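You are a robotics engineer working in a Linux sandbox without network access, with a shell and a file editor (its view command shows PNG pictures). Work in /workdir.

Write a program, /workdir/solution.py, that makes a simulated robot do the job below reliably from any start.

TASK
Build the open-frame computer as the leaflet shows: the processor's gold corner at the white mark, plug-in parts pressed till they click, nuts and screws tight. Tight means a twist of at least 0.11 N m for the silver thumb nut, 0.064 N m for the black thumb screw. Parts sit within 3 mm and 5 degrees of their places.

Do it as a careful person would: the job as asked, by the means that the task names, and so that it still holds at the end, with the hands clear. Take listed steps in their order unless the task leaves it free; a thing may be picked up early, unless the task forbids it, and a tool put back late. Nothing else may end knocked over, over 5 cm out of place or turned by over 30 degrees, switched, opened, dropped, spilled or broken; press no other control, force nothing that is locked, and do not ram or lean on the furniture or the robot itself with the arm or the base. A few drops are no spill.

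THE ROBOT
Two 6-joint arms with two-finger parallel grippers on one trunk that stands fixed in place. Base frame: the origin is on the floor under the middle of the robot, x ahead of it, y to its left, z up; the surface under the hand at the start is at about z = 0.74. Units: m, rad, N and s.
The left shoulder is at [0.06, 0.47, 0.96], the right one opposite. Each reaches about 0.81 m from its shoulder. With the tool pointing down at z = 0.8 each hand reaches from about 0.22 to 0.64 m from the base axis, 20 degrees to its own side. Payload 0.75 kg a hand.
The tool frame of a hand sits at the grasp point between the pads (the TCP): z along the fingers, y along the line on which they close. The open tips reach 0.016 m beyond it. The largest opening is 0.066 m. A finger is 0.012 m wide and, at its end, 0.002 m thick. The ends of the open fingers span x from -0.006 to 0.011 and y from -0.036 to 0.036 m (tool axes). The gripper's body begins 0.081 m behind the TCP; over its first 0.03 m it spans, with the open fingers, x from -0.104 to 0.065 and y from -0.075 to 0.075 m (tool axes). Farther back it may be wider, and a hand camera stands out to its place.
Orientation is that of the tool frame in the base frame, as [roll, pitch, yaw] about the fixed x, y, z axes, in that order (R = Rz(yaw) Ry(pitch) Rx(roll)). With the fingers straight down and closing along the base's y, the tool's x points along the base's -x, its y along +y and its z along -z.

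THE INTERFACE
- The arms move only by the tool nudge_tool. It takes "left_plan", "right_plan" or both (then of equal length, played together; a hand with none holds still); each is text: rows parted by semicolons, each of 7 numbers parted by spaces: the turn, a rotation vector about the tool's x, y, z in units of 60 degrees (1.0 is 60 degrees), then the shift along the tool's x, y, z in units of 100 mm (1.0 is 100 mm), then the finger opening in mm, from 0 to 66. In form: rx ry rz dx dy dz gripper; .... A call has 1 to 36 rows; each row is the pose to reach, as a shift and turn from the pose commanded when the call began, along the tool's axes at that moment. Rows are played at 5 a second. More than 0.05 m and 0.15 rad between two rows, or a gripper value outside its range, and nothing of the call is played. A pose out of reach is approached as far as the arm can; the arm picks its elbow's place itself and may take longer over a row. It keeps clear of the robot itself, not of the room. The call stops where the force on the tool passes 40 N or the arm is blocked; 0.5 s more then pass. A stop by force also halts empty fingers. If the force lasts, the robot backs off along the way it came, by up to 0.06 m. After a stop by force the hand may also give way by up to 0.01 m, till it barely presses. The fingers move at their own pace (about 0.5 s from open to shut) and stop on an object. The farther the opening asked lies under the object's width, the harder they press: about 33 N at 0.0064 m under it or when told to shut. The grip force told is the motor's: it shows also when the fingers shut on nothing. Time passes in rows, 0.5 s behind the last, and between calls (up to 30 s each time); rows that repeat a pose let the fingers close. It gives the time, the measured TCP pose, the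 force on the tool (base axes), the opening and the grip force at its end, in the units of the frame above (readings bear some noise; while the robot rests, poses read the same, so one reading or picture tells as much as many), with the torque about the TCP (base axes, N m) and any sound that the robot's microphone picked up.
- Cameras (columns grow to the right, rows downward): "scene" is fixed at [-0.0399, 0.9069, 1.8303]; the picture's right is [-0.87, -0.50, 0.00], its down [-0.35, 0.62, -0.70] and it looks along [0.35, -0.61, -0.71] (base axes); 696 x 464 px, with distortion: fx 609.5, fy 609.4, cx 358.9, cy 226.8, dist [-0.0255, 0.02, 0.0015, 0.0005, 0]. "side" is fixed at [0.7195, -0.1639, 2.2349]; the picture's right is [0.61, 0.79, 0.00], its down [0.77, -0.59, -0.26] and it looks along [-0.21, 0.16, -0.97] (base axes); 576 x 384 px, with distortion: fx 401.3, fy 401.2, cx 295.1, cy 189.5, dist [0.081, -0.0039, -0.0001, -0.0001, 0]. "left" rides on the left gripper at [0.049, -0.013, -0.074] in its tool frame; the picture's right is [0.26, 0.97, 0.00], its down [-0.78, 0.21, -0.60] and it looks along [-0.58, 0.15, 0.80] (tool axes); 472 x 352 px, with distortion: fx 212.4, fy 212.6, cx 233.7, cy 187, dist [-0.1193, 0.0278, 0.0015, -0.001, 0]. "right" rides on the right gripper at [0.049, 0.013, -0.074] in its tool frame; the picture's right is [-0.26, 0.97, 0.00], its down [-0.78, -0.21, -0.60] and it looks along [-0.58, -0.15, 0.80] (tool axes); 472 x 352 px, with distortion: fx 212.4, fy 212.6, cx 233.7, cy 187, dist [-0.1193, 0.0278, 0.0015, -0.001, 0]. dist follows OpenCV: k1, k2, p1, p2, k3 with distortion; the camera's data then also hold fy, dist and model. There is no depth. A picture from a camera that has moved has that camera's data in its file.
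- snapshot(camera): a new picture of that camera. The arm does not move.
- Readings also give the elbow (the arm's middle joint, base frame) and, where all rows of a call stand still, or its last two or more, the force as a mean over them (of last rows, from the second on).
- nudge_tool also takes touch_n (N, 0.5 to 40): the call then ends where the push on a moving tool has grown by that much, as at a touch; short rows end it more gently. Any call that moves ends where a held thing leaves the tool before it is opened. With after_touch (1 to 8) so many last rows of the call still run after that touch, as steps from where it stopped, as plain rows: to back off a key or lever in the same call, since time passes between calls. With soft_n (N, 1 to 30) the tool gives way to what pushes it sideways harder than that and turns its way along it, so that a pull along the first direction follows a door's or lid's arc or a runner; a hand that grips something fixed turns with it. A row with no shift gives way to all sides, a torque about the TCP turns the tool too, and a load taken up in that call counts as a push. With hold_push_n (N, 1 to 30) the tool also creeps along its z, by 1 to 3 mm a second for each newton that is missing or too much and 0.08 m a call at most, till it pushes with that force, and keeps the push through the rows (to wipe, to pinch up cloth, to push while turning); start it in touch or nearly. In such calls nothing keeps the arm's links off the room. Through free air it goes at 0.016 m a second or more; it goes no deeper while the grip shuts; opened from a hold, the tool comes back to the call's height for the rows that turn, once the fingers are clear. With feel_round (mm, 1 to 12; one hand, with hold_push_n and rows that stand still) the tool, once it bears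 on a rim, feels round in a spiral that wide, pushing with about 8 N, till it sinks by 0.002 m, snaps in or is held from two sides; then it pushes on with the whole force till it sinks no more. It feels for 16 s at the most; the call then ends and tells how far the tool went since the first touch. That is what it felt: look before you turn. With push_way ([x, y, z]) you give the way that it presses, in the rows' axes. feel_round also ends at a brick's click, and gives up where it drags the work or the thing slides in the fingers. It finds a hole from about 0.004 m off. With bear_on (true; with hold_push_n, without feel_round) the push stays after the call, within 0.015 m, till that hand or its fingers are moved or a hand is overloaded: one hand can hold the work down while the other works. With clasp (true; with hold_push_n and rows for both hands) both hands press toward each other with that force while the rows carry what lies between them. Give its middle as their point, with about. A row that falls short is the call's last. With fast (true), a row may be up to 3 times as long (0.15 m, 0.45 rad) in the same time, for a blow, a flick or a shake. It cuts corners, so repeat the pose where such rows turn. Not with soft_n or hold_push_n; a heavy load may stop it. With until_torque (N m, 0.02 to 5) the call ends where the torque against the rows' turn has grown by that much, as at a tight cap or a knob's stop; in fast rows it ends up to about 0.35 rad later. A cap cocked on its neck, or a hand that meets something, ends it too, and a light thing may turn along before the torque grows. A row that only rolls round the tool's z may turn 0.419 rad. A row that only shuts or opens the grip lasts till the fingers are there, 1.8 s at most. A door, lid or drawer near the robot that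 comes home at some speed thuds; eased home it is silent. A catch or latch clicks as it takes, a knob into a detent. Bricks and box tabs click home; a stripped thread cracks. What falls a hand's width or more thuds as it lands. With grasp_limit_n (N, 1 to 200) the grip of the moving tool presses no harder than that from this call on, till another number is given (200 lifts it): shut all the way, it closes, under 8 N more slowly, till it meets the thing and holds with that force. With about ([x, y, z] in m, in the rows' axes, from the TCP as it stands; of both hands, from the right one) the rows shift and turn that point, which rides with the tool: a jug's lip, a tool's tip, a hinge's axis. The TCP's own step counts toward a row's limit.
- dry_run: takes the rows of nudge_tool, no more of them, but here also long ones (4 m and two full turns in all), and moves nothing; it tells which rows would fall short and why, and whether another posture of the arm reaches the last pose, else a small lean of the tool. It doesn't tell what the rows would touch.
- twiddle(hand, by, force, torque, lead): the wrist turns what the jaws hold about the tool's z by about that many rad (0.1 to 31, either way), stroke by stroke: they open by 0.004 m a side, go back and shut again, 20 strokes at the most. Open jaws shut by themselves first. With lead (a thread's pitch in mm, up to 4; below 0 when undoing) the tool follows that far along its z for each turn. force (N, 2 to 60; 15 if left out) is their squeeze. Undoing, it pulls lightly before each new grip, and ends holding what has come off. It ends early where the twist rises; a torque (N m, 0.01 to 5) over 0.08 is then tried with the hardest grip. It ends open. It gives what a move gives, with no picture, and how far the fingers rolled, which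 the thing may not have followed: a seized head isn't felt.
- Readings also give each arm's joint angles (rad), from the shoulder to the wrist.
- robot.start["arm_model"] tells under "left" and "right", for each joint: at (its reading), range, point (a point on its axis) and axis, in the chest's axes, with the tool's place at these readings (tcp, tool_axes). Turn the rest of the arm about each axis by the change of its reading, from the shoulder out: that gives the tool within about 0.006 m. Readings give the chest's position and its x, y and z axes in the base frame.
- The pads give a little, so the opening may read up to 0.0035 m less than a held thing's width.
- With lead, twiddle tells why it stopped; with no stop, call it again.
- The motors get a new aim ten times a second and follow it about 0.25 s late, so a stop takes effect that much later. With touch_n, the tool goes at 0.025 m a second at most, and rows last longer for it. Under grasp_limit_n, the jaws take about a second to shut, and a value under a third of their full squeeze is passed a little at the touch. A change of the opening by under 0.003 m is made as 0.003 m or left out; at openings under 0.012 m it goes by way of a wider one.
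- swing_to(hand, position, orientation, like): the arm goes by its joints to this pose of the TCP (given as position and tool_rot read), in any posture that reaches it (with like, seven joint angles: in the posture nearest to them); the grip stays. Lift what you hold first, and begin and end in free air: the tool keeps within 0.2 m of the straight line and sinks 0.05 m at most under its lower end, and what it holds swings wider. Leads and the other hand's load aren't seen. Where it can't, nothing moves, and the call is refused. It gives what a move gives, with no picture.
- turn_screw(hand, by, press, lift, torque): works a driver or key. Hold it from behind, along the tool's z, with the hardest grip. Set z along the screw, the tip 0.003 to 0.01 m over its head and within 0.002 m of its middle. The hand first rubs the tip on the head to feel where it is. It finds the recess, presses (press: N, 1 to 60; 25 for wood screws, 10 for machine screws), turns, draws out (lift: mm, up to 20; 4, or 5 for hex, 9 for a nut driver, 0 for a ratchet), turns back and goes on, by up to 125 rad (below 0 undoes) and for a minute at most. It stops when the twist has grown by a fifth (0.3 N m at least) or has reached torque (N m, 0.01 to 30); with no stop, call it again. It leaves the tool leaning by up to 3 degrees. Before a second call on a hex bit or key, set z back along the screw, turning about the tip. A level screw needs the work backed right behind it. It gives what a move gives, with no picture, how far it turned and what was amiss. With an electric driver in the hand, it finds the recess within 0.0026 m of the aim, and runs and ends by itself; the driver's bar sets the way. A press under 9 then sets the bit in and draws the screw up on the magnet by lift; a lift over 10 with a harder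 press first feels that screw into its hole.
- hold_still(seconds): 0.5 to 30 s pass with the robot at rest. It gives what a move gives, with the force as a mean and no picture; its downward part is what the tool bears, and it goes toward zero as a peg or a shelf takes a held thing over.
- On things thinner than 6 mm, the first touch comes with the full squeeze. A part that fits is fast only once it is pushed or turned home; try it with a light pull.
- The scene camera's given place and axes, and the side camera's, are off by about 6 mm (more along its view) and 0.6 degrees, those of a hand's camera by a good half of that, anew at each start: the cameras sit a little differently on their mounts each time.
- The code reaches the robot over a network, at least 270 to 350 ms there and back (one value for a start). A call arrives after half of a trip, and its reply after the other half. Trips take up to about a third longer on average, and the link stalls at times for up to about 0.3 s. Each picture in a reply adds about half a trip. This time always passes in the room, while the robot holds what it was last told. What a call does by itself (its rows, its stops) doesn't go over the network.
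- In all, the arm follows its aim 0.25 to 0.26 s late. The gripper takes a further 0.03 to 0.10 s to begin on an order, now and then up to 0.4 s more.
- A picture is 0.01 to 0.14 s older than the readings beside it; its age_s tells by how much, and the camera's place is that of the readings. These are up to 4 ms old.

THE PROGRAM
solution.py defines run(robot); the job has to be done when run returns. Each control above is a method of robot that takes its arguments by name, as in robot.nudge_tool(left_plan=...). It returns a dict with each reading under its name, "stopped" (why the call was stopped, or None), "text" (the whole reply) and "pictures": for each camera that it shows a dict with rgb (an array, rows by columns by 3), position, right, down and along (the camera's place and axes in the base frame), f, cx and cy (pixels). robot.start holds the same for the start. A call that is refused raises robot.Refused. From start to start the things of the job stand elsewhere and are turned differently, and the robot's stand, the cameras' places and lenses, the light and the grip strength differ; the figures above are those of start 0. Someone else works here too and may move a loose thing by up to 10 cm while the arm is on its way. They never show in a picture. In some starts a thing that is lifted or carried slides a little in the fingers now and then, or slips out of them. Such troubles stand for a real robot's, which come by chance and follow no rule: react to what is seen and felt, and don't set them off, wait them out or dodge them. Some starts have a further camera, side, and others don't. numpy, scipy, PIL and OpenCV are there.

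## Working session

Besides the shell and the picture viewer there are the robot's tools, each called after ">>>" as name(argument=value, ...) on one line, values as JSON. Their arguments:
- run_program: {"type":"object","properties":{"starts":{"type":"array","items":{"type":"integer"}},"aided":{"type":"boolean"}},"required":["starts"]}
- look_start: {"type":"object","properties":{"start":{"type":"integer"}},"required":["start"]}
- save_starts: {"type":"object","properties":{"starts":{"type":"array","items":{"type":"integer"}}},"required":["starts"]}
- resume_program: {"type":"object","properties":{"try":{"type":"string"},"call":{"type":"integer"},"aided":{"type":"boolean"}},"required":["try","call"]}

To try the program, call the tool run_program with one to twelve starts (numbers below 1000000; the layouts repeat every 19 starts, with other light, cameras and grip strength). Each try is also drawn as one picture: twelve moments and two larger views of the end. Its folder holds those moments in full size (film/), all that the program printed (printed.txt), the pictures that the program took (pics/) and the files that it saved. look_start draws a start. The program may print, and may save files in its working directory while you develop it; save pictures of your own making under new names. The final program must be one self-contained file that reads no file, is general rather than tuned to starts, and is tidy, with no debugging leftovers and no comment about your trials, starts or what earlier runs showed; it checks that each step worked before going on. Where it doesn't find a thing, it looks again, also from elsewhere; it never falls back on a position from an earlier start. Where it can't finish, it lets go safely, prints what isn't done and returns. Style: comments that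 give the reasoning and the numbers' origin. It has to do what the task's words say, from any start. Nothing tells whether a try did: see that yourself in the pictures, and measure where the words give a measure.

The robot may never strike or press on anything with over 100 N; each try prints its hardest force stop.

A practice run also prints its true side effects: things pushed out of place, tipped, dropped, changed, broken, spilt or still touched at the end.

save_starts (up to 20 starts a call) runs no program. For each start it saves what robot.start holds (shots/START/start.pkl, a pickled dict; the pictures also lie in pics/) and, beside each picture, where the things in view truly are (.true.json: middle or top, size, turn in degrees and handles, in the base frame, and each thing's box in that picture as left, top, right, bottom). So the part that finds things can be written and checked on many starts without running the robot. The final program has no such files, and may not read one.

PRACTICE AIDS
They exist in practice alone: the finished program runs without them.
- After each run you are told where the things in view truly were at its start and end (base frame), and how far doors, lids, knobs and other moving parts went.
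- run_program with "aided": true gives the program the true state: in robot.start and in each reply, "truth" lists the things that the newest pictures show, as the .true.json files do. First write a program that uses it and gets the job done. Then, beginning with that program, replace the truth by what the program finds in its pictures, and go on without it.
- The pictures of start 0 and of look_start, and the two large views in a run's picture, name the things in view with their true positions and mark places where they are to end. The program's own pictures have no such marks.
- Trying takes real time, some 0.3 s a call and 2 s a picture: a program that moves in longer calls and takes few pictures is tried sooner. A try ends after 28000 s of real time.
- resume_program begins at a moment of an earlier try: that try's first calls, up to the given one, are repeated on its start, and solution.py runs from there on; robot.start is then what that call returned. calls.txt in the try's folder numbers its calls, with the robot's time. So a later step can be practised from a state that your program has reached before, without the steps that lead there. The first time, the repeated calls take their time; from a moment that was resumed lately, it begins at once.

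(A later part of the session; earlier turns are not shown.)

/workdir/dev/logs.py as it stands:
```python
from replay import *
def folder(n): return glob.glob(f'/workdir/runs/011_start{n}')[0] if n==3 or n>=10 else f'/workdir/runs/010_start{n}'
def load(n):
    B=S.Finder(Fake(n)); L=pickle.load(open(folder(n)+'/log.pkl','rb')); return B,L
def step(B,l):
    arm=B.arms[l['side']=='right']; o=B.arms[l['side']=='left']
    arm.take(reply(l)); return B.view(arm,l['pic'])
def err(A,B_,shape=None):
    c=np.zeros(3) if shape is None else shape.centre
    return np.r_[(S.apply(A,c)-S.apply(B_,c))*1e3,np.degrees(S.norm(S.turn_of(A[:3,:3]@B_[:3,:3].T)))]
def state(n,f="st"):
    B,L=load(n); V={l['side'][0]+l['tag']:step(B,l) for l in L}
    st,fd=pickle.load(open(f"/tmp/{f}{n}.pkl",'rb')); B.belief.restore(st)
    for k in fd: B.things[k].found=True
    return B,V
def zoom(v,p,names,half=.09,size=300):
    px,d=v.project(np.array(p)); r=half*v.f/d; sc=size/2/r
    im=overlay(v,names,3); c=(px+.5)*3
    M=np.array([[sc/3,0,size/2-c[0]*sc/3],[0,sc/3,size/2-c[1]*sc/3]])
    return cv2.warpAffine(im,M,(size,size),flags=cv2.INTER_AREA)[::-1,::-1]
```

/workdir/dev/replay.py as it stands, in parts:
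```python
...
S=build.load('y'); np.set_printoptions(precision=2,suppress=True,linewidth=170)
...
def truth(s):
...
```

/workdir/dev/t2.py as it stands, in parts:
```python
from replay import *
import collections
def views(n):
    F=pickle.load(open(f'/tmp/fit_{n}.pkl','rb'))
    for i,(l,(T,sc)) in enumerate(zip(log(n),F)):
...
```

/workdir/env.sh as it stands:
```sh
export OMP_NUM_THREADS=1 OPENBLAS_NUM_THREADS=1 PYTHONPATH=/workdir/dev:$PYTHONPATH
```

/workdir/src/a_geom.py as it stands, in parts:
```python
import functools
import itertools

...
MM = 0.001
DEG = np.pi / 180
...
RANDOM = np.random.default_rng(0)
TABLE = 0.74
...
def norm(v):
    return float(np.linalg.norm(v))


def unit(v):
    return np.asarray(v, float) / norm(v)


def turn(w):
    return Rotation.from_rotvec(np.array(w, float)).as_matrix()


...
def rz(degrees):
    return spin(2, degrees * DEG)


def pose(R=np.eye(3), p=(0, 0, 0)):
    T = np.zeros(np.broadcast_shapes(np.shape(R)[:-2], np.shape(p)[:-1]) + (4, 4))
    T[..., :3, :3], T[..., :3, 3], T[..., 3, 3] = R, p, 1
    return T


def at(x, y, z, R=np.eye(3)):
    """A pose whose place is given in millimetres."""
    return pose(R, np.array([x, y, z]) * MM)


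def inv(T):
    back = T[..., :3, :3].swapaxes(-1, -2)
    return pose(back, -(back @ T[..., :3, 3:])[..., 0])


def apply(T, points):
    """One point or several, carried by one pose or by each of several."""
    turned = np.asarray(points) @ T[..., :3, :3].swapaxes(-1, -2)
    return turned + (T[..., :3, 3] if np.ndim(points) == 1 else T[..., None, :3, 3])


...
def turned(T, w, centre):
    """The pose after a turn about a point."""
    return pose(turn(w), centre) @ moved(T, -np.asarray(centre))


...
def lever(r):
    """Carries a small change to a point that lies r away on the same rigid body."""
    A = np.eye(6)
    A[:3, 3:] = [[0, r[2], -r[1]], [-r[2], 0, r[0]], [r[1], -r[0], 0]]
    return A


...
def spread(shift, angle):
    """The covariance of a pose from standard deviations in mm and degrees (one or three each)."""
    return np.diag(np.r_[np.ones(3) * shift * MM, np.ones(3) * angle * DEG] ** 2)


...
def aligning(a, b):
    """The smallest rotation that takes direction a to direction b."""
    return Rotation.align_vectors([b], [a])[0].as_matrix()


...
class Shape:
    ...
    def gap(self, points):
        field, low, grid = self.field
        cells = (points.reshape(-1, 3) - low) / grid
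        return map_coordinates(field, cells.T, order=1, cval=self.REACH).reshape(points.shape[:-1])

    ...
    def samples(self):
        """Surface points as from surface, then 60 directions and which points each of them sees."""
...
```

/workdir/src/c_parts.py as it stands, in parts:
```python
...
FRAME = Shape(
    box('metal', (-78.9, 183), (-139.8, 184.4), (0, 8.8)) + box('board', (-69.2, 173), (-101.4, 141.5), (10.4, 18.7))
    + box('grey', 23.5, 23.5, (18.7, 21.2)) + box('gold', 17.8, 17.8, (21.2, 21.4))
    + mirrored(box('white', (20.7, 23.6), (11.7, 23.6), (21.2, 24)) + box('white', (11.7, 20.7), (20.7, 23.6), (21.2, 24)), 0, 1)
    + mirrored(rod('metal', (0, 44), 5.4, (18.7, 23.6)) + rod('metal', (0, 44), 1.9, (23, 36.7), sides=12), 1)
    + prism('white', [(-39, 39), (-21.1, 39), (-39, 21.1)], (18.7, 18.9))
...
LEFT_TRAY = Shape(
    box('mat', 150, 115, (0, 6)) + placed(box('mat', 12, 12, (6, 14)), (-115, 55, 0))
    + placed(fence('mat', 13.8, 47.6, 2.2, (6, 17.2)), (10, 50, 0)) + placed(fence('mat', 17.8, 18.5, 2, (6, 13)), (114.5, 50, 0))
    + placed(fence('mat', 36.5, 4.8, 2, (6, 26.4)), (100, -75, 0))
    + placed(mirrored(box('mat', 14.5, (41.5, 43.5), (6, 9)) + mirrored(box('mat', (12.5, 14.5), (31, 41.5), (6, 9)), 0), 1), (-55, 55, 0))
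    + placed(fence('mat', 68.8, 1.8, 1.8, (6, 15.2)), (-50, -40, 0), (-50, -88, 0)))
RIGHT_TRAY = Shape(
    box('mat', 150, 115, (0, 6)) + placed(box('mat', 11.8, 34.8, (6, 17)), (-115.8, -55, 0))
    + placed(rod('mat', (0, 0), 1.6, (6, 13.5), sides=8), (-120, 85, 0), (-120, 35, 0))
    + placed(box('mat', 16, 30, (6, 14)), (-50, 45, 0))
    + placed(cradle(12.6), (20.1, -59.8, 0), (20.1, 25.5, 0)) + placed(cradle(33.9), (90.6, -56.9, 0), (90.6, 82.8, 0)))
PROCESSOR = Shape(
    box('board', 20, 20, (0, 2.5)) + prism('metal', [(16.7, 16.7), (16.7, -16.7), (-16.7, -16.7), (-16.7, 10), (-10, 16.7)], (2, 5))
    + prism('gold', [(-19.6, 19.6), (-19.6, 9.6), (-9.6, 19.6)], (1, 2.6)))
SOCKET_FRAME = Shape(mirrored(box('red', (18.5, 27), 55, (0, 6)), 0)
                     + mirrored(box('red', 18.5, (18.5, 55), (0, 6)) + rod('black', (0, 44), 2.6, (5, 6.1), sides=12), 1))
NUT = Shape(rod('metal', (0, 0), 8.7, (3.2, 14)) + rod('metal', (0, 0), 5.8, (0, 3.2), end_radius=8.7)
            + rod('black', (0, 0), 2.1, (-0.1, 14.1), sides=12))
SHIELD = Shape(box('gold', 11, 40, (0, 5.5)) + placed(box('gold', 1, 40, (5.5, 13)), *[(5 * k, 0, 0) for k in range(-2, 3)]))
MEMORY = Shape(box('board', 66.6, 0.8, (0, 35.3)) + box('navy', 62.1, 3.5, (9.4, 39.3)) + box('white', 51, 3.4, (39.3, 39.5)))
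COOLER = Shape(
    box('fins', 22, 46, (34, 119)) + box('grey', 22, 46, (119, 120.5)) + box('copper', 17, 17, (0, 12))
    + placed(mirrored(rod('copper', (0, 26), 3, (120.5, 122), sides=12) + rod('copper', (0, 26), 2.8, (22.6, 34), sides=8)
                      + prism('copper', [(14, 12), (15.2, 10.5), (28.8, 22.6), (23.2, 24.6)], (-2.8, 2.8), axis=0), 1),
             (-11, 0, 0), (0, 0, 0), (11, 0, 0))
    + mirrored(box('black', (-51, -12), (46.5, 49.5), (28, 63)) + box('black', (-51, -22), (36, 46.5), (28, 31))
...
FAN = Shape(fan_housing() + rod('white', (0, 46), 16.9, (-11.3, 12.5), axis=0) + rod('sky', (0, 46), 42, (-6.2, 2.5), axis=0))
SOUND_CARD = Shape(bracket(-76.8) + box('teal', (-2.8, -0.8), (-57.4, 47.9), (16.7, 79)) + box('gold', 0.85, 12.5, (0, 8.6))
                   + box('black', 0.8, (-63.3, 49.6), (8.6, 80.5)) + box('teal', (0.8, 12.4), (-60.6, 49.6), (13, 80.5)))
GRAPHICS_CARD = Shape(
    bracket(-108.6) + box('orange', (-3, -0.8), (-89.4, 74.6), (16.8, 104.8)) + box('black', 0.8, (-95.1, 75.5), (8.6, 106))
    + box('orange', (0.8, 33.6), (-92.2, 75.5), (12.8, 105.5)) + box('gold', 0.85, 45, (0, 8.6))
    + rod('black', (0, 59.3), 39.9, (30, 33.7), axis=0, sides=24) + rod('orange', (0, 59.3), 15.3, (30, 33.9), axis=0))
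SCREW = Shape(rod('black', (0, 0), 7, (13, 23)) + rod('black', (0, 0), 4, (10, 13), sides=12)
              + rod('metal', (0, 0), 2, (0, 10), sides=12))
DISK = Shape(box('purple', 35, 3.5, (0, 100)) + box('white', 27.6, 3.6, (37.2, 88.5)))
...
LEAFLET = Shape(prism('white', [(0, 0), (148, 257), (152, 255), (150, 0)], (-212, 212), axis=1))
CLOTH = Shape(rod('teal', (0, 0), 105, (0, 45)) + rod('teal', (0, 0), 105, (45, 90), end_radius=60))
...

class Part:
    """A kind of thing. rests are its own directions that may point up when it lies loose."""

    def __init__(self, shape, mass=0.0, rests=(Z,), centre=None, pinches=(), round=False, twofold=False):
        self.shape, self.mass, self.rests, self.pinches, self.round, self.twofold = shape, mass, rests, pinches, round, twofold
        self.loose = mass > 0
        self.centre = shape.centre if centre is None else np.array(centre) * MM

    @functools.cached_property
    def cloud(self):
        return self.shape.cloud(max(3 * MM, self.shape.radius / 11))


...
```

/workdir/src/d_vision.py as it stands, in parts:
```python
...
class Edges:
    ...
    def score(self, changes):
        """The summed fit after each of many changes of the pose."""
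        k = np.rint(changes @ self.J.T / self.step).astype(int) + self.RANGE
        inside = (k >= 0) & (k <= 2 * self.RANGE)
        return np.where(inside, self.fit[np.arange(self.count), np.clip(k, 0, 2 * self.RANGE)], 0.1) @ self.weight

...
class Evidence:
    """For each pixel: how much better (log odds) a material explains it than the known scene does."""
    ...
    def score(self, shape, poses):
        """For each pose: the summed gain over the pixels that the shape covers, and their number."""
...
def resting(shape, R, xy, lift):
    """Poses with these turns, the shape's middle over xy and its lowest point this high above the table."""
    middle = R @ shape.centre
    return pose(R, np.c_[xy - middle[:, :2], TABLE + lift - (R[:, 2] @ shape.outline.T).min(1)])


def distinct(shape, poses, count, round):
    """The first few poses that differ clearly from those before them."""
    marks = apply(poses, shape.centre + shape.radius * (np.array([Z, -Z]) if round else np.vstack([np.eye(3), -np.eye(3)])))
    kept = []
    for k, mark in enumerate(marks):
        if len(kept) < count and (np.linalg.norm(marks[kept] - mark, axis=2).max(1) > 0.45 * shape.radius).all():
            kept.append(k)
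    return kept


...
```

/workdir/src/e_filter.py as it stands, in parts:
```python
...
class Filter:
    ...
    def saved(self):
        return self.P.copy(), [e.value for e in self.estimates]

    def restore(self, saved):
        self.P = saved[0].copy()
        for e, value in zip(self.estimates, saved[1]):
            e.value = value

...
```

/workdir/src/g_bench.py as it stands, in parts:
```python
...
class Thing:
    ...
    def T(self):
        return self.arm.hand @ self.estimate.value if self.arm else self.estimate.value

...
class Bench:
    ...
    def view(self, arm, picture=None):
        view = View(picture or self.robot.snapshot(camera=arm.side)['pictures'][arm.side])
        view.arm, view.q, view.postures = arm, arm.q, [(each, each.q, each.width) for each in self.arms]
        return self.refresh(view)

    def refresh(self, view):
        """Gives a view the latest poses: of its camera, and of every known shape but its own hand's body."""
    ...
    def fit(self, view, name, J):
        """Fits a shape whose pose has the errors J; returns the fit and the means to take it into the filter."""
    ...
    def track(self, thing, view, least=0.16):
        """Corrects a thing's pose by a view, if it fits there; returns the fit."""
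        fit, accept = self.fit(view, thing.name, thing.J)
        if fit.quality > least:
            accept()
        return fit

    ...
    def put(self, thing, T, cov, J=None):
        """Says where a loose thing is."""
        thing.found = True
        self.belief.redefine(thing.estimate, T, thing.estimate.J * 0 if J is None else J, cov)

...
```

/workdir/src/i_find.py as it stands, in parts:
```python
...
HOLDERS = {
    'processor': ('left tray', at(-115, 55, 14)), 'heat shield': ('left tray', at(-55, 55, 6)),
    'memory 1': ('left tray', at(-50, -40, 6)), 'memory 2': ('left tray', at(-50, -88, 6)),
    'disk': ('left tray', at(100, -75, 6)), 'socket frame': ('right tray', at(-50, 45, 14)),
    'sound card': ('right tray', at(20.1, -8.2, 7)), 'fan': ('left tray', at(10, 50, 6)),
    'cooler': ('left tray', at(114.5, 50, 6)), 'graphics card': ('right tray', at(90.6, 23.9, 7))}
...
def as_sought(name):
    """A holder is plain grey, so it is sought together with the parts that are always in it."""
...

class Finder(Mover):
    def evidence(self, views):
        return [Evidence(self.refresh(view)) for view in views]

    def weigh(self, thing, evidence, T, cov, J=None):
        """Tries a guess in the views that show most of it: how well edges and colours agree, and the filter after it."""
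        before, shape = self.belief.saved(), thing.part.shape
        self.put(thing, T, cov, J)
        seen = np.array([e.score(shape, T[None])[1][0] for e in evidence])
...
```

View /tmp/a.png

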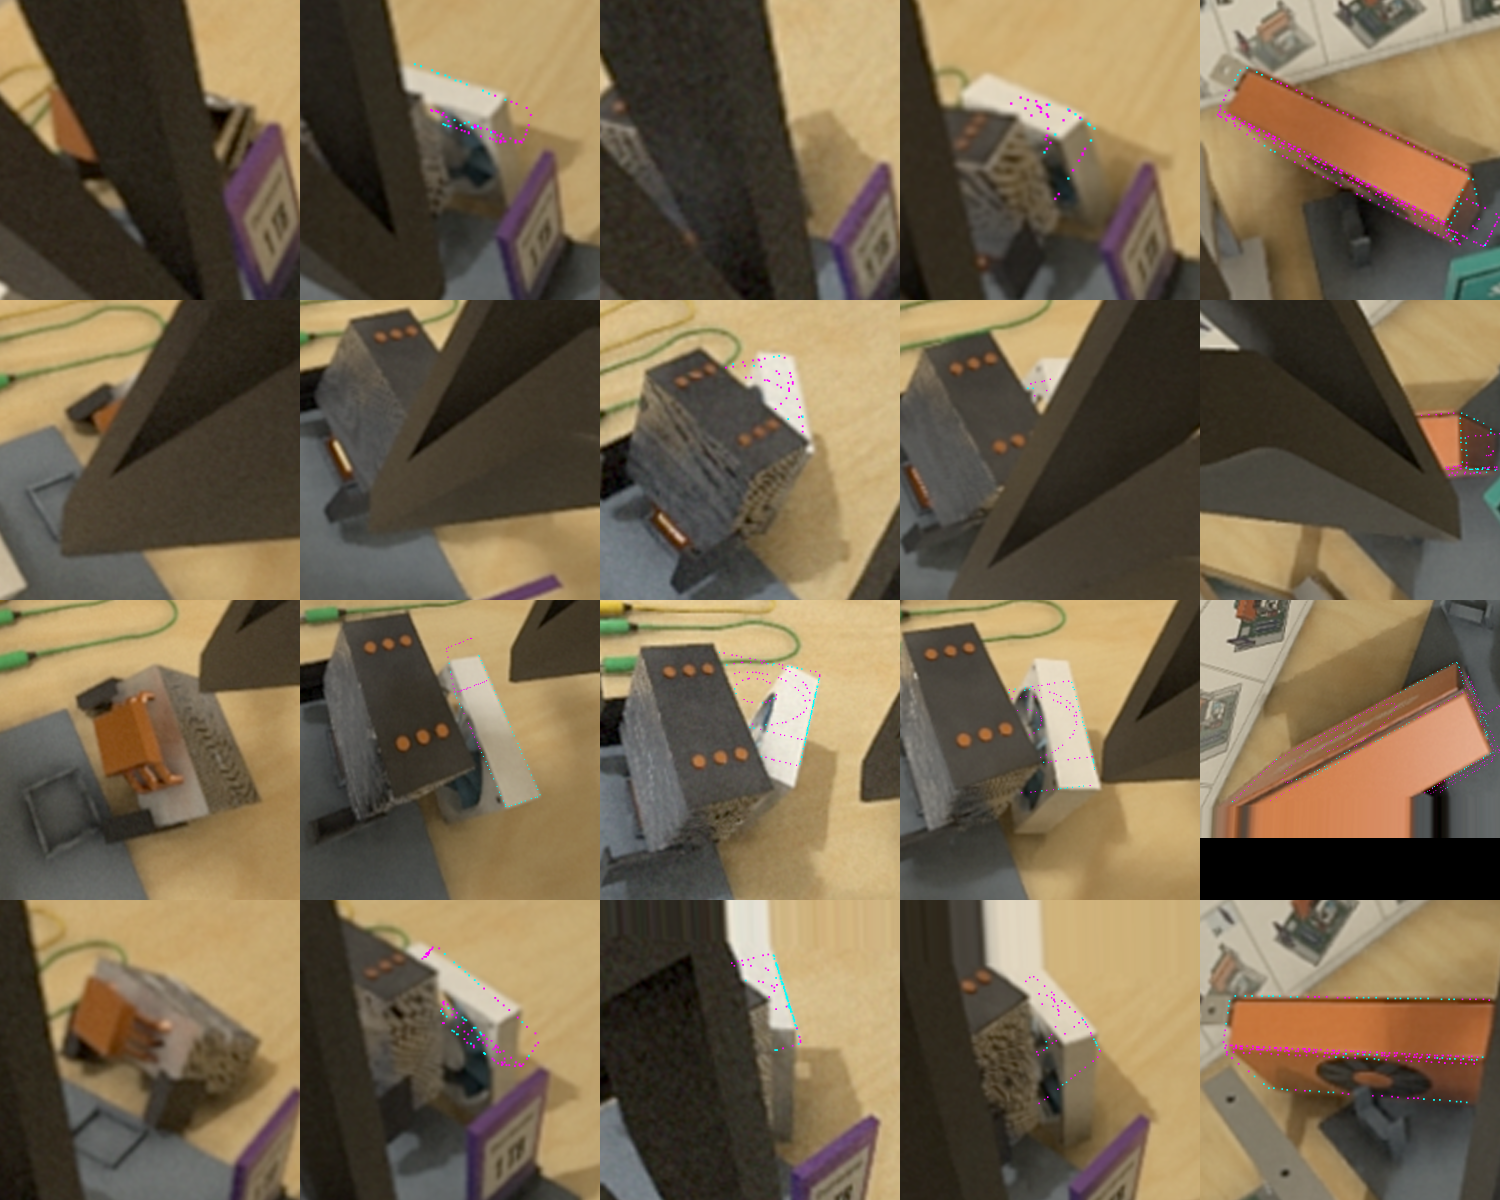

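```bash
cd /workdir; . ./env.sh; python3 - <<'E'
import json,glob
seen={}
for f in glob.glob('shots/10/pics/*.true.json'):
    for t in json.load(open(f))['things']: seen[t['name']]=t
for k,t in seen.items(): print({a:b for a,b in t.items() if a not in('box','centre')})
s=open('src/d_vision.py').read()
s=s[:s.index("def distinct(")]+'''def apart(part, poses, T):
    """How far (in its radii) a part in each of these poses is from pose T, given its symmetry."""
    shape = part.shape
    marks = shape.centre + shape.radius * (np.array([Z, -Z]) if part.round else np.vstack([np.eye(3), -np.eye(3)]))
    gaps = apply(poses, marks)[..., None, :, :] - apply(T @ part.likes, marks)
    return np.linalg.norm(gaps, axis=-1).max(-1).min(-1) / shape.radius


def distinct(part, poses, count):
    """The first few poses that differ clearly from those before them."""
    kept, free = [], np.ones(len(poses), bool)
    while free.any() and len(kept) < count:
        kept.append(free.argmax())
        free &= apart(part, poses, poses[kept[-1]]) > 0.45
    return kept


def seeds(shape, evidence, region, count):
    """Places in region ((x, y) to (x, y)) where a shape's colours gather, seen at about the height of its middle."""
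    step = max(2 * MM, shape.radius / 12)
    grid = np.stack(np.meshgrid(*(np.arange(a, b, step) for a, b in zip(*region))), -1)
    points = np.insert(grid, 2, TABLE + 4 * MM + (shape.high.max(0) - shape.low.min(0)).min() / 2, axis=2)[..., None, :]
    materials = np.unique(shape.samples[2])
    heat, sights = 0, 1
    for e in evidence:
        gains, _, seen = e.at(np.repeat(points, len(materials), 2), materials)
        heat, sights = heat + gains.max(2) * seen[..., 0], sights + seen[..., 0]
    # A patch that is much larger than the thing, like the floor beyond the table, is no sign of it.
    heat, size = heat / sights, shape.radius / step
    heat = cv2.GaussianBlur(heat, (0, 0), 0.3 * size) - 0.7 * np.maximum(cv2.GaussianBlur(heat, (0, 0), 1.2 * size), 0)
    peaks = heat >= cv2.dilate(heat, np.ones((int(size) | 1,) * 2))
    return grid[peaks][np.argsort(-heat[peaks])[:count]]


def search(part, evidence, seed, count, yaws):
    """The likeliest poses of a part near a seed, with their scores."""
    shape = part.shape

    def merit(poses):
        # Near views count by the area seen, not by their many pixels.
        return sum(e.score(shape, poses)[0] * (norm(poses[0, :3, 3] - e.T[:3, 3]) / e.view.f) ** 2
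                   for e in evidence) / (np.pi * shape.radius ** 2)

    turns = np.array([rz(yaw) @ aligning(up, Z) for up in part.rests
                      for yaw in (yaws[:1] if part.round and abs(up[2]) > 0.99 else yaws)])
    R = np.tile(turns, (1 + 500 // len(turns), 1, 1))
    xy = seed + RANDOM.normal(size=(len(R), 2)) * 0.2 * shape.radius
    lift = RANDOM.uniform(0, 6 * MM, len(R)) * part.loose
    # Each of the best climbs by ever smaller random steps, while the field narrows.
    for size, climbers in ((1, 4), (0.8, 3), (0.6, 2), (0.45, 2), (0.3, 1), (0.2, 1), (0.12, 1), (0, 1)):
        poses = resting(shape, R, xy, lift)
        scores = merit(poses)
        order = np.argsort(-scores)
        order = order[distinct(part, poses[order], climbers * count)]
        k = np.repeat(order, 90 // (climbers + 2))
        noise = RANDOM.normal(size=(len(k), 6)) * size * (np.diff(k, prepend=-1) == 0)[:, None]
        R = turn(noise[:, :3] * [0.1 * part.loose, 0.1 * part.loose, 0.15]) @ R[k]
        xy = xy[k] + noise[:, 3:5] * 0.15 * shape.radius
        lift = np.clip(lift[k] + noise[:, 5] * 0.1 * shape.radius * part.loose, 0, max(8 * MM, 0.1 * shape.radius))
    return [(scores[k], poses[k]) for k in order]
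'''
open('src/d_vision.py','w').write(s)

s=open('src/c_parts.py').read()
s=s[:s.index("class Part:")]+'''def pinch(point, across, width, way=-Z, swing=45, beyond=6, price=0.0):
    """Grips on a point (mm) that close along across, and come along way or up to swing degrees off it.

    Each is the hand's pose in the part's frame, the width held and a price. The tips reach beyond mm past the point.
    """
    grips = []
    for angle, side in itertools.product(np.arange(-swing, swing + 1, 7.5), (1, -1)):
        y, z = side * unit(across), turn(unit(across) * angle * DEG) @ unit(way)
        hand = pose(np.c_[np.cross(y, z), y, z], np.array(point) * MM) @ at(-2, 0, beyond - 16)
        grips.append((hand, width * MM, price + (angle / 40) ** 2))
    return grips


def all_round(grips):
    return [(pose(rz(yaw)) @ hand, width, price) for yaw in range(0, 180, 15) for hand, width, price in grips]


class Part:
    """A kind of thing. rests are its own directions that may point up when it lies loose, likes the turns that leave it as it was."""

    def __init__(self, shape, mass=0.0, rests=(Z,), centre=None, grips=(), likes=(), round=False):
        self.shape, self.mass, self.loose, self.rests, self.round = shape, mass, mass > 0, np.array(rests), round
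        self.centre = shape.centre if centre is None else np.array(centre) * MM
        self.likes = np.array([np.eye(4), *(turned(np.eye(4), w, shape.centre) for w in likes)])
        self.grips, self.widths, self.prices = (np.array([grip[k] for grip in grips]) for k in range(3))

    @functools.cached_property
    def cloud(self):
        return self.shape.cloud(max(3 * MM, self.shape.radius / 11))


HALF_TURN = [Z * np.pi]
PARTS = {
    'frame': Part(FRAME), 'left tray': Part(LEFT_TRAY), 'right tray': Part(RIGHT_TRAY),
    'leaflet': Part(LEAFLET), 'cloth': Part(CLOTH, round=True),
    'processor': Part(PROCESSOR, 0.03, grips=pinch((0, 0, 2.5), X, 40, beyond=2.5) + pinch((0, 0, 2.5), Y, 40, beyond=2.5)),
    'socket frame': Part(SOCKET_FRAME, 0.03, grips=pinch((0, 0, 3), X, 54, beyond=4), likes=HALF_TURN),
    'nut': Part(NUT, 0.02, (Z, X, -Z), grips=all_round(pinch((0, 0, 9), X, 17.4, swing=60, beyond=4)), round=True),
    'heat shield': Part(SHIELD, 0.03, grips=pinch((0, 0, 8), X, 22, beyond=5), likes=HALF_TURN),
    'memory': Part(MEMORY, 0.04, grips=pinch((0, 0, 28), Y, 7, beyond=10), likes=HALF_TURN),
    'cooler': Part(COOLER, 0.3, (unit([0.89, 0, -0.45]), Z, Y, -Y, -X, -Z, unit([0.64, 0, 0.77])), (0, 0, 65),
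                   pinch((0, 0, 100), X, 44, beyond=12)),
    'fan': Part(FAN, 0.08, (Z, X, -X), grips=pinch((0, 0, 88), X, 25, beyond=4), likes=[X * np.pi / 2 * k for k in (1, 2, 3)]),
    'sound card': Part(SOUND_CARD, 0.1, (Z, X, -X), grips=pinch((4.8, -5, 64), X, 15.2, beyond=12)),
    'graphics card': Part(GRAPHICS_CARD, 0.3, (X, -X, Z, -Y, unit([1, 0, 1]), unit([-1, 0, 1]), unit([-1, 0, 2])), (15, -10, 58),
                          pinch((15.3, -8, 85), X, 36.6, beyond=12)),
    'screw': Part(SCREW, 0.01, (X, Z, -Z), grips=all_round(pinch((0, 0, 18), X, 14, swing=60, beyond=4)), round=True),
    'disk': Part(DISK, 0.06, (Z, Y, -Y), grips=pinch((0, 0, 82), Y, 7, beyond=12), likes=HALF_TURN)}
'''
open('src/c_parts.py','w').write(s)

s=open('src/i_find.py').read()
s=s[:s.index("class Finder")]+'''Guess = collections.namedtuple('Guess', 'merit T belief')


class Finder(Mover):
    GOOD = 0.38  # the merit of a right guess is 0.4 to 0.75, that of a wrong one mostly under 0.35

    def evidence(self, views):
        return [Evidence(self.refresh(view)) for view in views]

    def oddness(self, thing):
        """From 0 to 2: how far a loose thing is from lying as it can, and how deep it is in something else."""
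        tilt = np.arccos(np.clip((thing.part.rests @ (thing.T @ thing.part.likes)[:, 2, :3].T).max(), -1, 1))
        points = apply(thing.T, thing.part.cloud)
        gaps = [points[:, 2] - TABLE, *(t.part.shape.gap(apply(inv(t.T), points))
                                        for t in self.things.values() if t.found and t is not thing)]
        return np.clip(tilt / (25 * DEG) - 0.3, 0, 1) + np.clip(abs(np.min(gaps)) / (6 * MM) - 0.5, 0, 1)

    def weigh(self, thing, evidence, T, cov, J=None):
        """Tries a pose in the views that show most of it. Its merit is mainly the share of edges that fit."""
        before, shape = self.belief.saved(), thing.part.shape
        self.put(thing, T, cov, J)
        seen = np.array([e.score(shape, T[None])[1][0] for e in evidence])
        fits = [self.track(thing, evidence[k].view, 0.1) for k in np.argsort(-seen)[:3] if seen[k] >= 0.15 * seen.max()]
        gain, pixels = np.sum([e.score(shape, (e.T @ inv(self.refresh(e.view).T) @ thing.T)[None]) for e in evidence], 0)[:, 0]
        edges = sum(fit.quality * fit.weight for fit in fits) / (sum(fit.weight for fit in fits) + 10)
        merit = edges + 0.06 * gain / (pixels + 30) - (0.1 * self.oddness(thing) if thing.part.loose else 0)
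        guess = Guess(merit, thing.T, self.belief.saved())
        self.belief.restore(before)
        thing.found = False
        return guess

    def guesses(self, thing, evidence, places, count=6):
        """Poses near these places, the best first."""
        part = as_sought(thing.kind)
        if part.loose:
            yaws, cov = np.arange(0, 360, 15), spread(0.1 * part.shape.radius / MM + 1.5, 9)
        else:  # These stand flat on the table and roughly face the robot.
            yaws, cov = np.arange(-45, 46, 15), spread(np.array([20, 20, 0.3]), np.array([0.1, 0.1, 5]))
        found = sorted((search(part, evidence, place, count, yaws) for place in places), key=lambda poses: -poses[0][0])
        poses = [T for rank, poses in enumerate(found) for _, T in poses[:max(1, count - 3 * rank)]]
        return sorted((self.weigh(thing, evidence, T, cov) for T in poses), key=lambda guess: -guess.merit)

    def adopt(self, thing, guess, least):
        if guess.merit > least:
            self.belief.restore(guess.belief)
            thing.found = True
        return thing.found

    def in_holder(self, thing):
        holder, local = HOLDERS[thing.name]
        holder = self.things[holder]
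        return holder.T @ local, spread(1.2, 1.5), lever(holder.T[:3, :3] @ local[:3, 3]) @ holder.J
'''
open('src/i_find.py','w').write(s)
s=open('src/a_geom.py').read().replace("import functools\n","import collections\nimport functools\n",1)
open('src/a_geom.py','w').write(s)
E
cat > /tmp/f4.py <<'E'
from logs import *
for n in map(int,sys.argv[1:]):
    B,V=state(n); TR=truth(n); t0=time.time(); o=[]
    for name,vs,reg in(('leaflet',['rstart','rframe','rtray','rfar'],((.6,-.5),(.9,.1))),('graphics card',['rstart','rframe','rtray','rfar'],((.42,-.55),(.75,-.1))),('cooler',['lstart','ltray','lfar','lframe'],((.42,.15),(.78,.58))),('fan',['lstart','ltray','lfar','lframe'],((.42,.15),(.78,.58)))):
        th=B.things[name]
        if name=='leaflet': th.found=False
        if th.found: continue
        ev=B.evidence([V[k] for k in vs])
        D=B.guesses(th,ev,S.seeds(th.part.shape,ev,reg,3)); B.adopt(th,D[0],-1)
        if name=='leaflet': o.append('%.2f'%D[0][0]+str(th.T[:2,3])); continue
        o.append(' '.join('%.2f:%d'%(d.merit,S.norm(err(d.T,TR[name],th.part.shape)[:3])) for d in [D[k] for k in S.distinct(th.part,np.array([d.T for d in D]),3)])+' up'+str(th.T[2,:3]))
    pickle.dump((B.belief.saved(),[k for k,t in B.things.items() if t.found]),open(f'/tmp/su{n}.pkl','wb'))
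    for name in('nut 1','nut 2','screw 1','screw 2'):
        th=B.things[name]; ev=B.evidence([V[k] for k in('rtray','rnear','rnear2','rframe')])
        D=B.guesses(th,ev,S.seeds(th.part.shape,ev,((.17,-.55),(.42,-.08)),5),4); B.adopt(th,D[0],-1)
        o.append(' '.join('%.2f:%d'%(d.merit,min(S.norm(err(d.T,TR[k],th.part.shape)[:3]) for k in TR if k[:3]==name[:3])) for d in [D[k] for k in S.distinct(th.part,np.array([d.T for d in D]),2)])+' %.1f'%th.T[2,2])
    print('%2d'%n,' | '.join(o),round(time.time()-t0))
E
python3 /tmp/f4.py 0 1 2 3 4 5 6 7 8 9 > /tmp/o1 & python3 /tmp/f4.py 10 11 12 13 14 15 16 17 18 > /tmp/o2; wait; cat /tmp/o1 /tmp/o2
```

```text
{'name': 'processor', 'size': [0.04, 0.04, 0.005], 'yaw': -90.0, 'tilt': 0, 'foot_top_z': [0.754, 0.759]}
{'name': 'red socket frame', 'size': [0.11, 0.054, 0.006], 'yaw': -90.0, 'tilt': 0, 'foot_top_z': [0.754, 0.76]}
{'name': 'cooler fan', 'size': [0.092, 0.025, 0.092], 'yaw': 121.0, 'tilt': 0, 'foot_top_z': [0.74, 0.832]}
{'name': 'silver thumb nut', 'size': [0.018, 0.017, 0.014], 'yaw': -86.0, 'tilt': 90, 'foot_top_z': [0.736, 0.761]}
{'name': 'gold heat shield', 'size': [0.08, 0.022, 0.013], 'yaw': -90.0, 'tilt': 0, 'foot_top_z': [0.746, 0.759]}
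{'name': 'memory module', 'size': [0.007, 0.133, 0.039], 'yaw': -90.0, 'tilt': 0, 'foot_top_z': [0.746, 0.785]}
{'name': 'tower cooler', 'size': [0.099, 0.073, 0.122], 'yaw': -90.0, 'tilt': 0, 'foot_top_z': [0.746, 0.868]}
{'name': 'sound card', 'size': [0.136, 0.021, 0.106], 'yaw': -90.0, 'tilt': 0, 'foot_top_z': [0.747, 0.853]}
{'name': 'graphics card', 'size': [0.193, 0.037, 0.106], 'yaw': -90.0, 'tilt': 0, 'foot_top_z': [0.747, 0.853]}
{'name': 'black thumb screw', 'size': [0.014, 0.014, 0.023], 'yaw': 65.0, 'tilt': 90, 'foot_top_z': [0.745, 0.761]}
{'name': 'purple system disk', 'size': [0.007, 0.07, 0.1], 'yaw': -90.0, 'tilt': 0, 'foot_top_z': [0.746, 0.846]}
{'name': 'open computer frame', 'size': [0.325, 0.264, 0.123], 'yaw': -90.0, 'tilt': 0, 'foot_top_z': [0.74, 0.863]}
{'name': 'card holder', 'size': [0.23, 0.3, 0.042], 'yaw': -90.0, 'tilt': 0, 'foot_top_z': [0.74, 0.782]}
 0 0.89[ 0.73 -0.2 ] | 0.73:6 0.45:51 0.31:13 up[ 1.   -0.01  0.09] | 0.51:14 0.33:30 0.21:57 up[ 0.88 -0.07 -0.48] | 0.55:7 0.54:5 -0.3 | 0.47:6 0.46:5 0.1 | 0.50:15 0.46:9 0.0 | 0.38:5 0.35:15 0.2 20
 1 0.78[ 0.65 -0.37] | 0.35:9 0.29:359 0.25:49 up[-1.   -0.05  0.05] | 0.57:3 0.23:322 0.22:311 up[ 0.87 -0.01 -0.49] | 0.44:5 0.39:4 0.9 | 0.41:4 0.23:127 1.0 | 0.58:7 0.11:240 1.0 | 0.15:220 0.10:240 -0.2 20
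 2 0.77[ 0.71 -0.27] | 0.62:12 0.40:327 0.38:37 up[ 1.   -0.06 -0.03] | 0.29:31 0.25:33 0.24:31 up[ 0.99 -0.16  0.07] | 0.60:12 0.57:13 1.0 | 0.66:13 0.50:12 1.0 | 0.43:18 0.12:221 -0.0 | 0.18:215 0.09:225 1.0 18
 3 0.90[ 0.7  -0.23] | 0.64:2 0.39:25 0.34:40 up[ 1.    0.   -0.08] | 0.50:3 0.35:30 0.24:20 up[ 0.95 -0.03 -0.3 ] | 0.67:5 0.53:5 -1.0 | 0.72:2 0.52:4 -1.0 | 0.60:8 0.60:4 0.9 | 0.52:9 0.50:2 1.0 16
 4 0.77[ 0.7  -0.19] | 0.65:4 0.34:27 0.30:24 up[-1.   -0.04 -0.04] | 0.43:5 0.18:211 0.14:33 up[ 0.91 -0.07 -0.4 ] | 0.53:7 0.51:3 0.2 | 0.52:3 0.11:81 0.1 | 0.52:3 0.08:169 0.1 | 0.05:114 0.03:33 0.1 19
 5 0.85[ 0.72 -0.35] | 0.56:6 0.28:38 0.07:20 up[-1.   -0.01  0.  ] | 0.61:4 0.30:275 0.28:264 up[ 0.81  0.01 -0.58] | 0.55:5 0.52:5 -0.0 | 0.37:8 0.03:95 -0.0 | 0.04:88 0.04:180 0.1 | 0.03:127 -0.01:119 0.1 20
 6 0.86[ 0.74 -0.27] | 0.63:4 0.35:29 0.26:39 up[ 1.   -0.07 -0.04] | 0.35:32 0.29:38 0.24:52 up[0.08 0.01 1.  ] | 0.49:6 0.49:4 0.2 | 0.52:5 0.50:6 0.1 | 0.12:154 0.12:149 0.2 | 0.06:126 0.05:123 -0.2 20
 7 0.89[ 0.7  -0.27] | 0.46:5 0.24:22 0.16:316 up[-0.39  0.01  0.92] | 0.41:7 0.19:42 0.01:179 up[ 0.89 -0.08 -0.46] | 0.50:6 0.47:4 0.3 | 0.42:3 0.38:5 1.0 | 0.52:11 0.50:6 1.0 | 0.52:3 0.44:13 -0.2 18
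 8 0.88[ 0.73 -0.23] | 0.77:4 0.38:30 0.32:22 up[1.   0.01 0.1 ] | 0.24:19 0.24:25 0.16:59 up[-0.17  0.09  0.98] | 0.55:5 0.52:4 0.1 | 0.44:5 0.42:7 0.2 | 0.45:7 0.37:14 -0.0 | 0.40:11 0.39:15 0.1 15
 9 0.86[ 0.7  -0.24] | 0.64:1 0.35:8 0.32:39 up[ 1.    0.07 -0.  ] | 0.45:3 0.23:21 0.14:306 up[ 0.87  0.04 -0.5 ] | 0.60:0 0.53:3 1.0 | 0.46:2 0.41:4 -0.1 | 0.57:9 0.55:12 0.2 | 0.56:6 0.55:1 -1.0 15
10 0.93[ 0.68 -0.25] | 0.37:13 0.32:37 0.31:35 up[-0.95  0.07 -0.3 ] | 0.50:2 0.46:3 0.9 | 0.47:2 0.45:4 0.2 | 0.54:3 0.51:1 0.9 | 0.47:2 0.46:4 -0.2 13
11 0.64[ 0.66 -0.12] | 0.42:9 0.25:24 0.20:13 up[ 0.96 -0.   -0.28] | 0.58:7 0.55:6 1.0 | 0.69:8 0.55:7 -0.9 | 0.47:6 0.46:4 -0.0 | 0.30:266 0.21:267 0.2 14
12 0.92[ 0.73 -0.23] | 0.48:6 0.28:28 0.22:280 up[-0.73  0.02  0.69] | 0.48:4 0.19:39 0.15:32 up[ 0.89 -0.08 -0.45] | 0.61:8 0.52:7 1.0 | 0.76:7 0.68:6 1.0 | 0.60:10 0.54:8 1.0 | 0.48:6 0.45:8 0.2 18
13 0.91[ 0.73 -0.22] | 0.62:4 0.42:42 0.27:36 up[ 1.    0.01 -0.08] | 0.54:1 0.11:76 0.08:11 up[ 0.87  0.   -0.49] | 0.49:7 0.48:7 0.3 | 0.52:6 0.46:6 1.0 | 0.63:4 0.46:5 -0.0 | 0.45:6 0.42:5 -0.1 17
14 0.71[ 0.75 -0.12] | 0.50:4 0.27:31 0.20:54 up[-0.95  0.29  0.1 ] | 0.37:4 0.23:17 0.18:15 up[ 0.91 -0.08 -0.41] | 0.61:5 0.48:5 1.0 | 0.73:3 0.47:5 1.0 | 0.49:12 0.47:13 -0.1 | 0.65:7 0.25:172 1.0 16
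15 0.88[ 0.76 -0.2 ] | 0.55:3 0.39:36 0.31:37 up[ 1.   -0.02 -0.01] | 0.42:1 0.17:43 0.11:228 up[ 0.87 -0.06 -0.49] | 0.57:9 0.53:6 1.0 | 0.52:6 0.48:5 0.3 | 0.42:9 0.40:4 -1.0 | 0.35:7 0.12:167 0.4 19
16 0.36[ 0.7  -0.13] | 0.67:7 0.41:33 0.39:24 up[ 1.   -0.04 -0.06] | 0.46:8 0.16:9 0.15:30 up[ 0.96  0.05 -0.28] | 0.69:5 0.63:3 -0.9 | 0.78:4 0.72:3 -1.0 | 0.56:4 0.47:13 0.0 | 0.20:9 0.03:119 -0.9 17
17 0.74[ 0.64 -0.26] | 0.40:4 0.24:12 0.19:24 up[ 0.96 -0.05 -0.29] | 0.76:4 0.64:3 1.0 | 0.52:57 0.48:56 0.0 | 0.47:4 0.40:10 0.1 | 0.42:2 0.36:7 0.1 15
18 0.92[ 0.61 -0.24] | 0.43:6 0.19:13 0.16:19 up[ 0.9  -0.02 -0.44] | 0.54:4 0.44:4 -0.9 | 0.40:14 0.36:83 1.0 | 0.42:6 0.40:7 -1.0 | 0.35:12 0.35:8 -1.0 12
```

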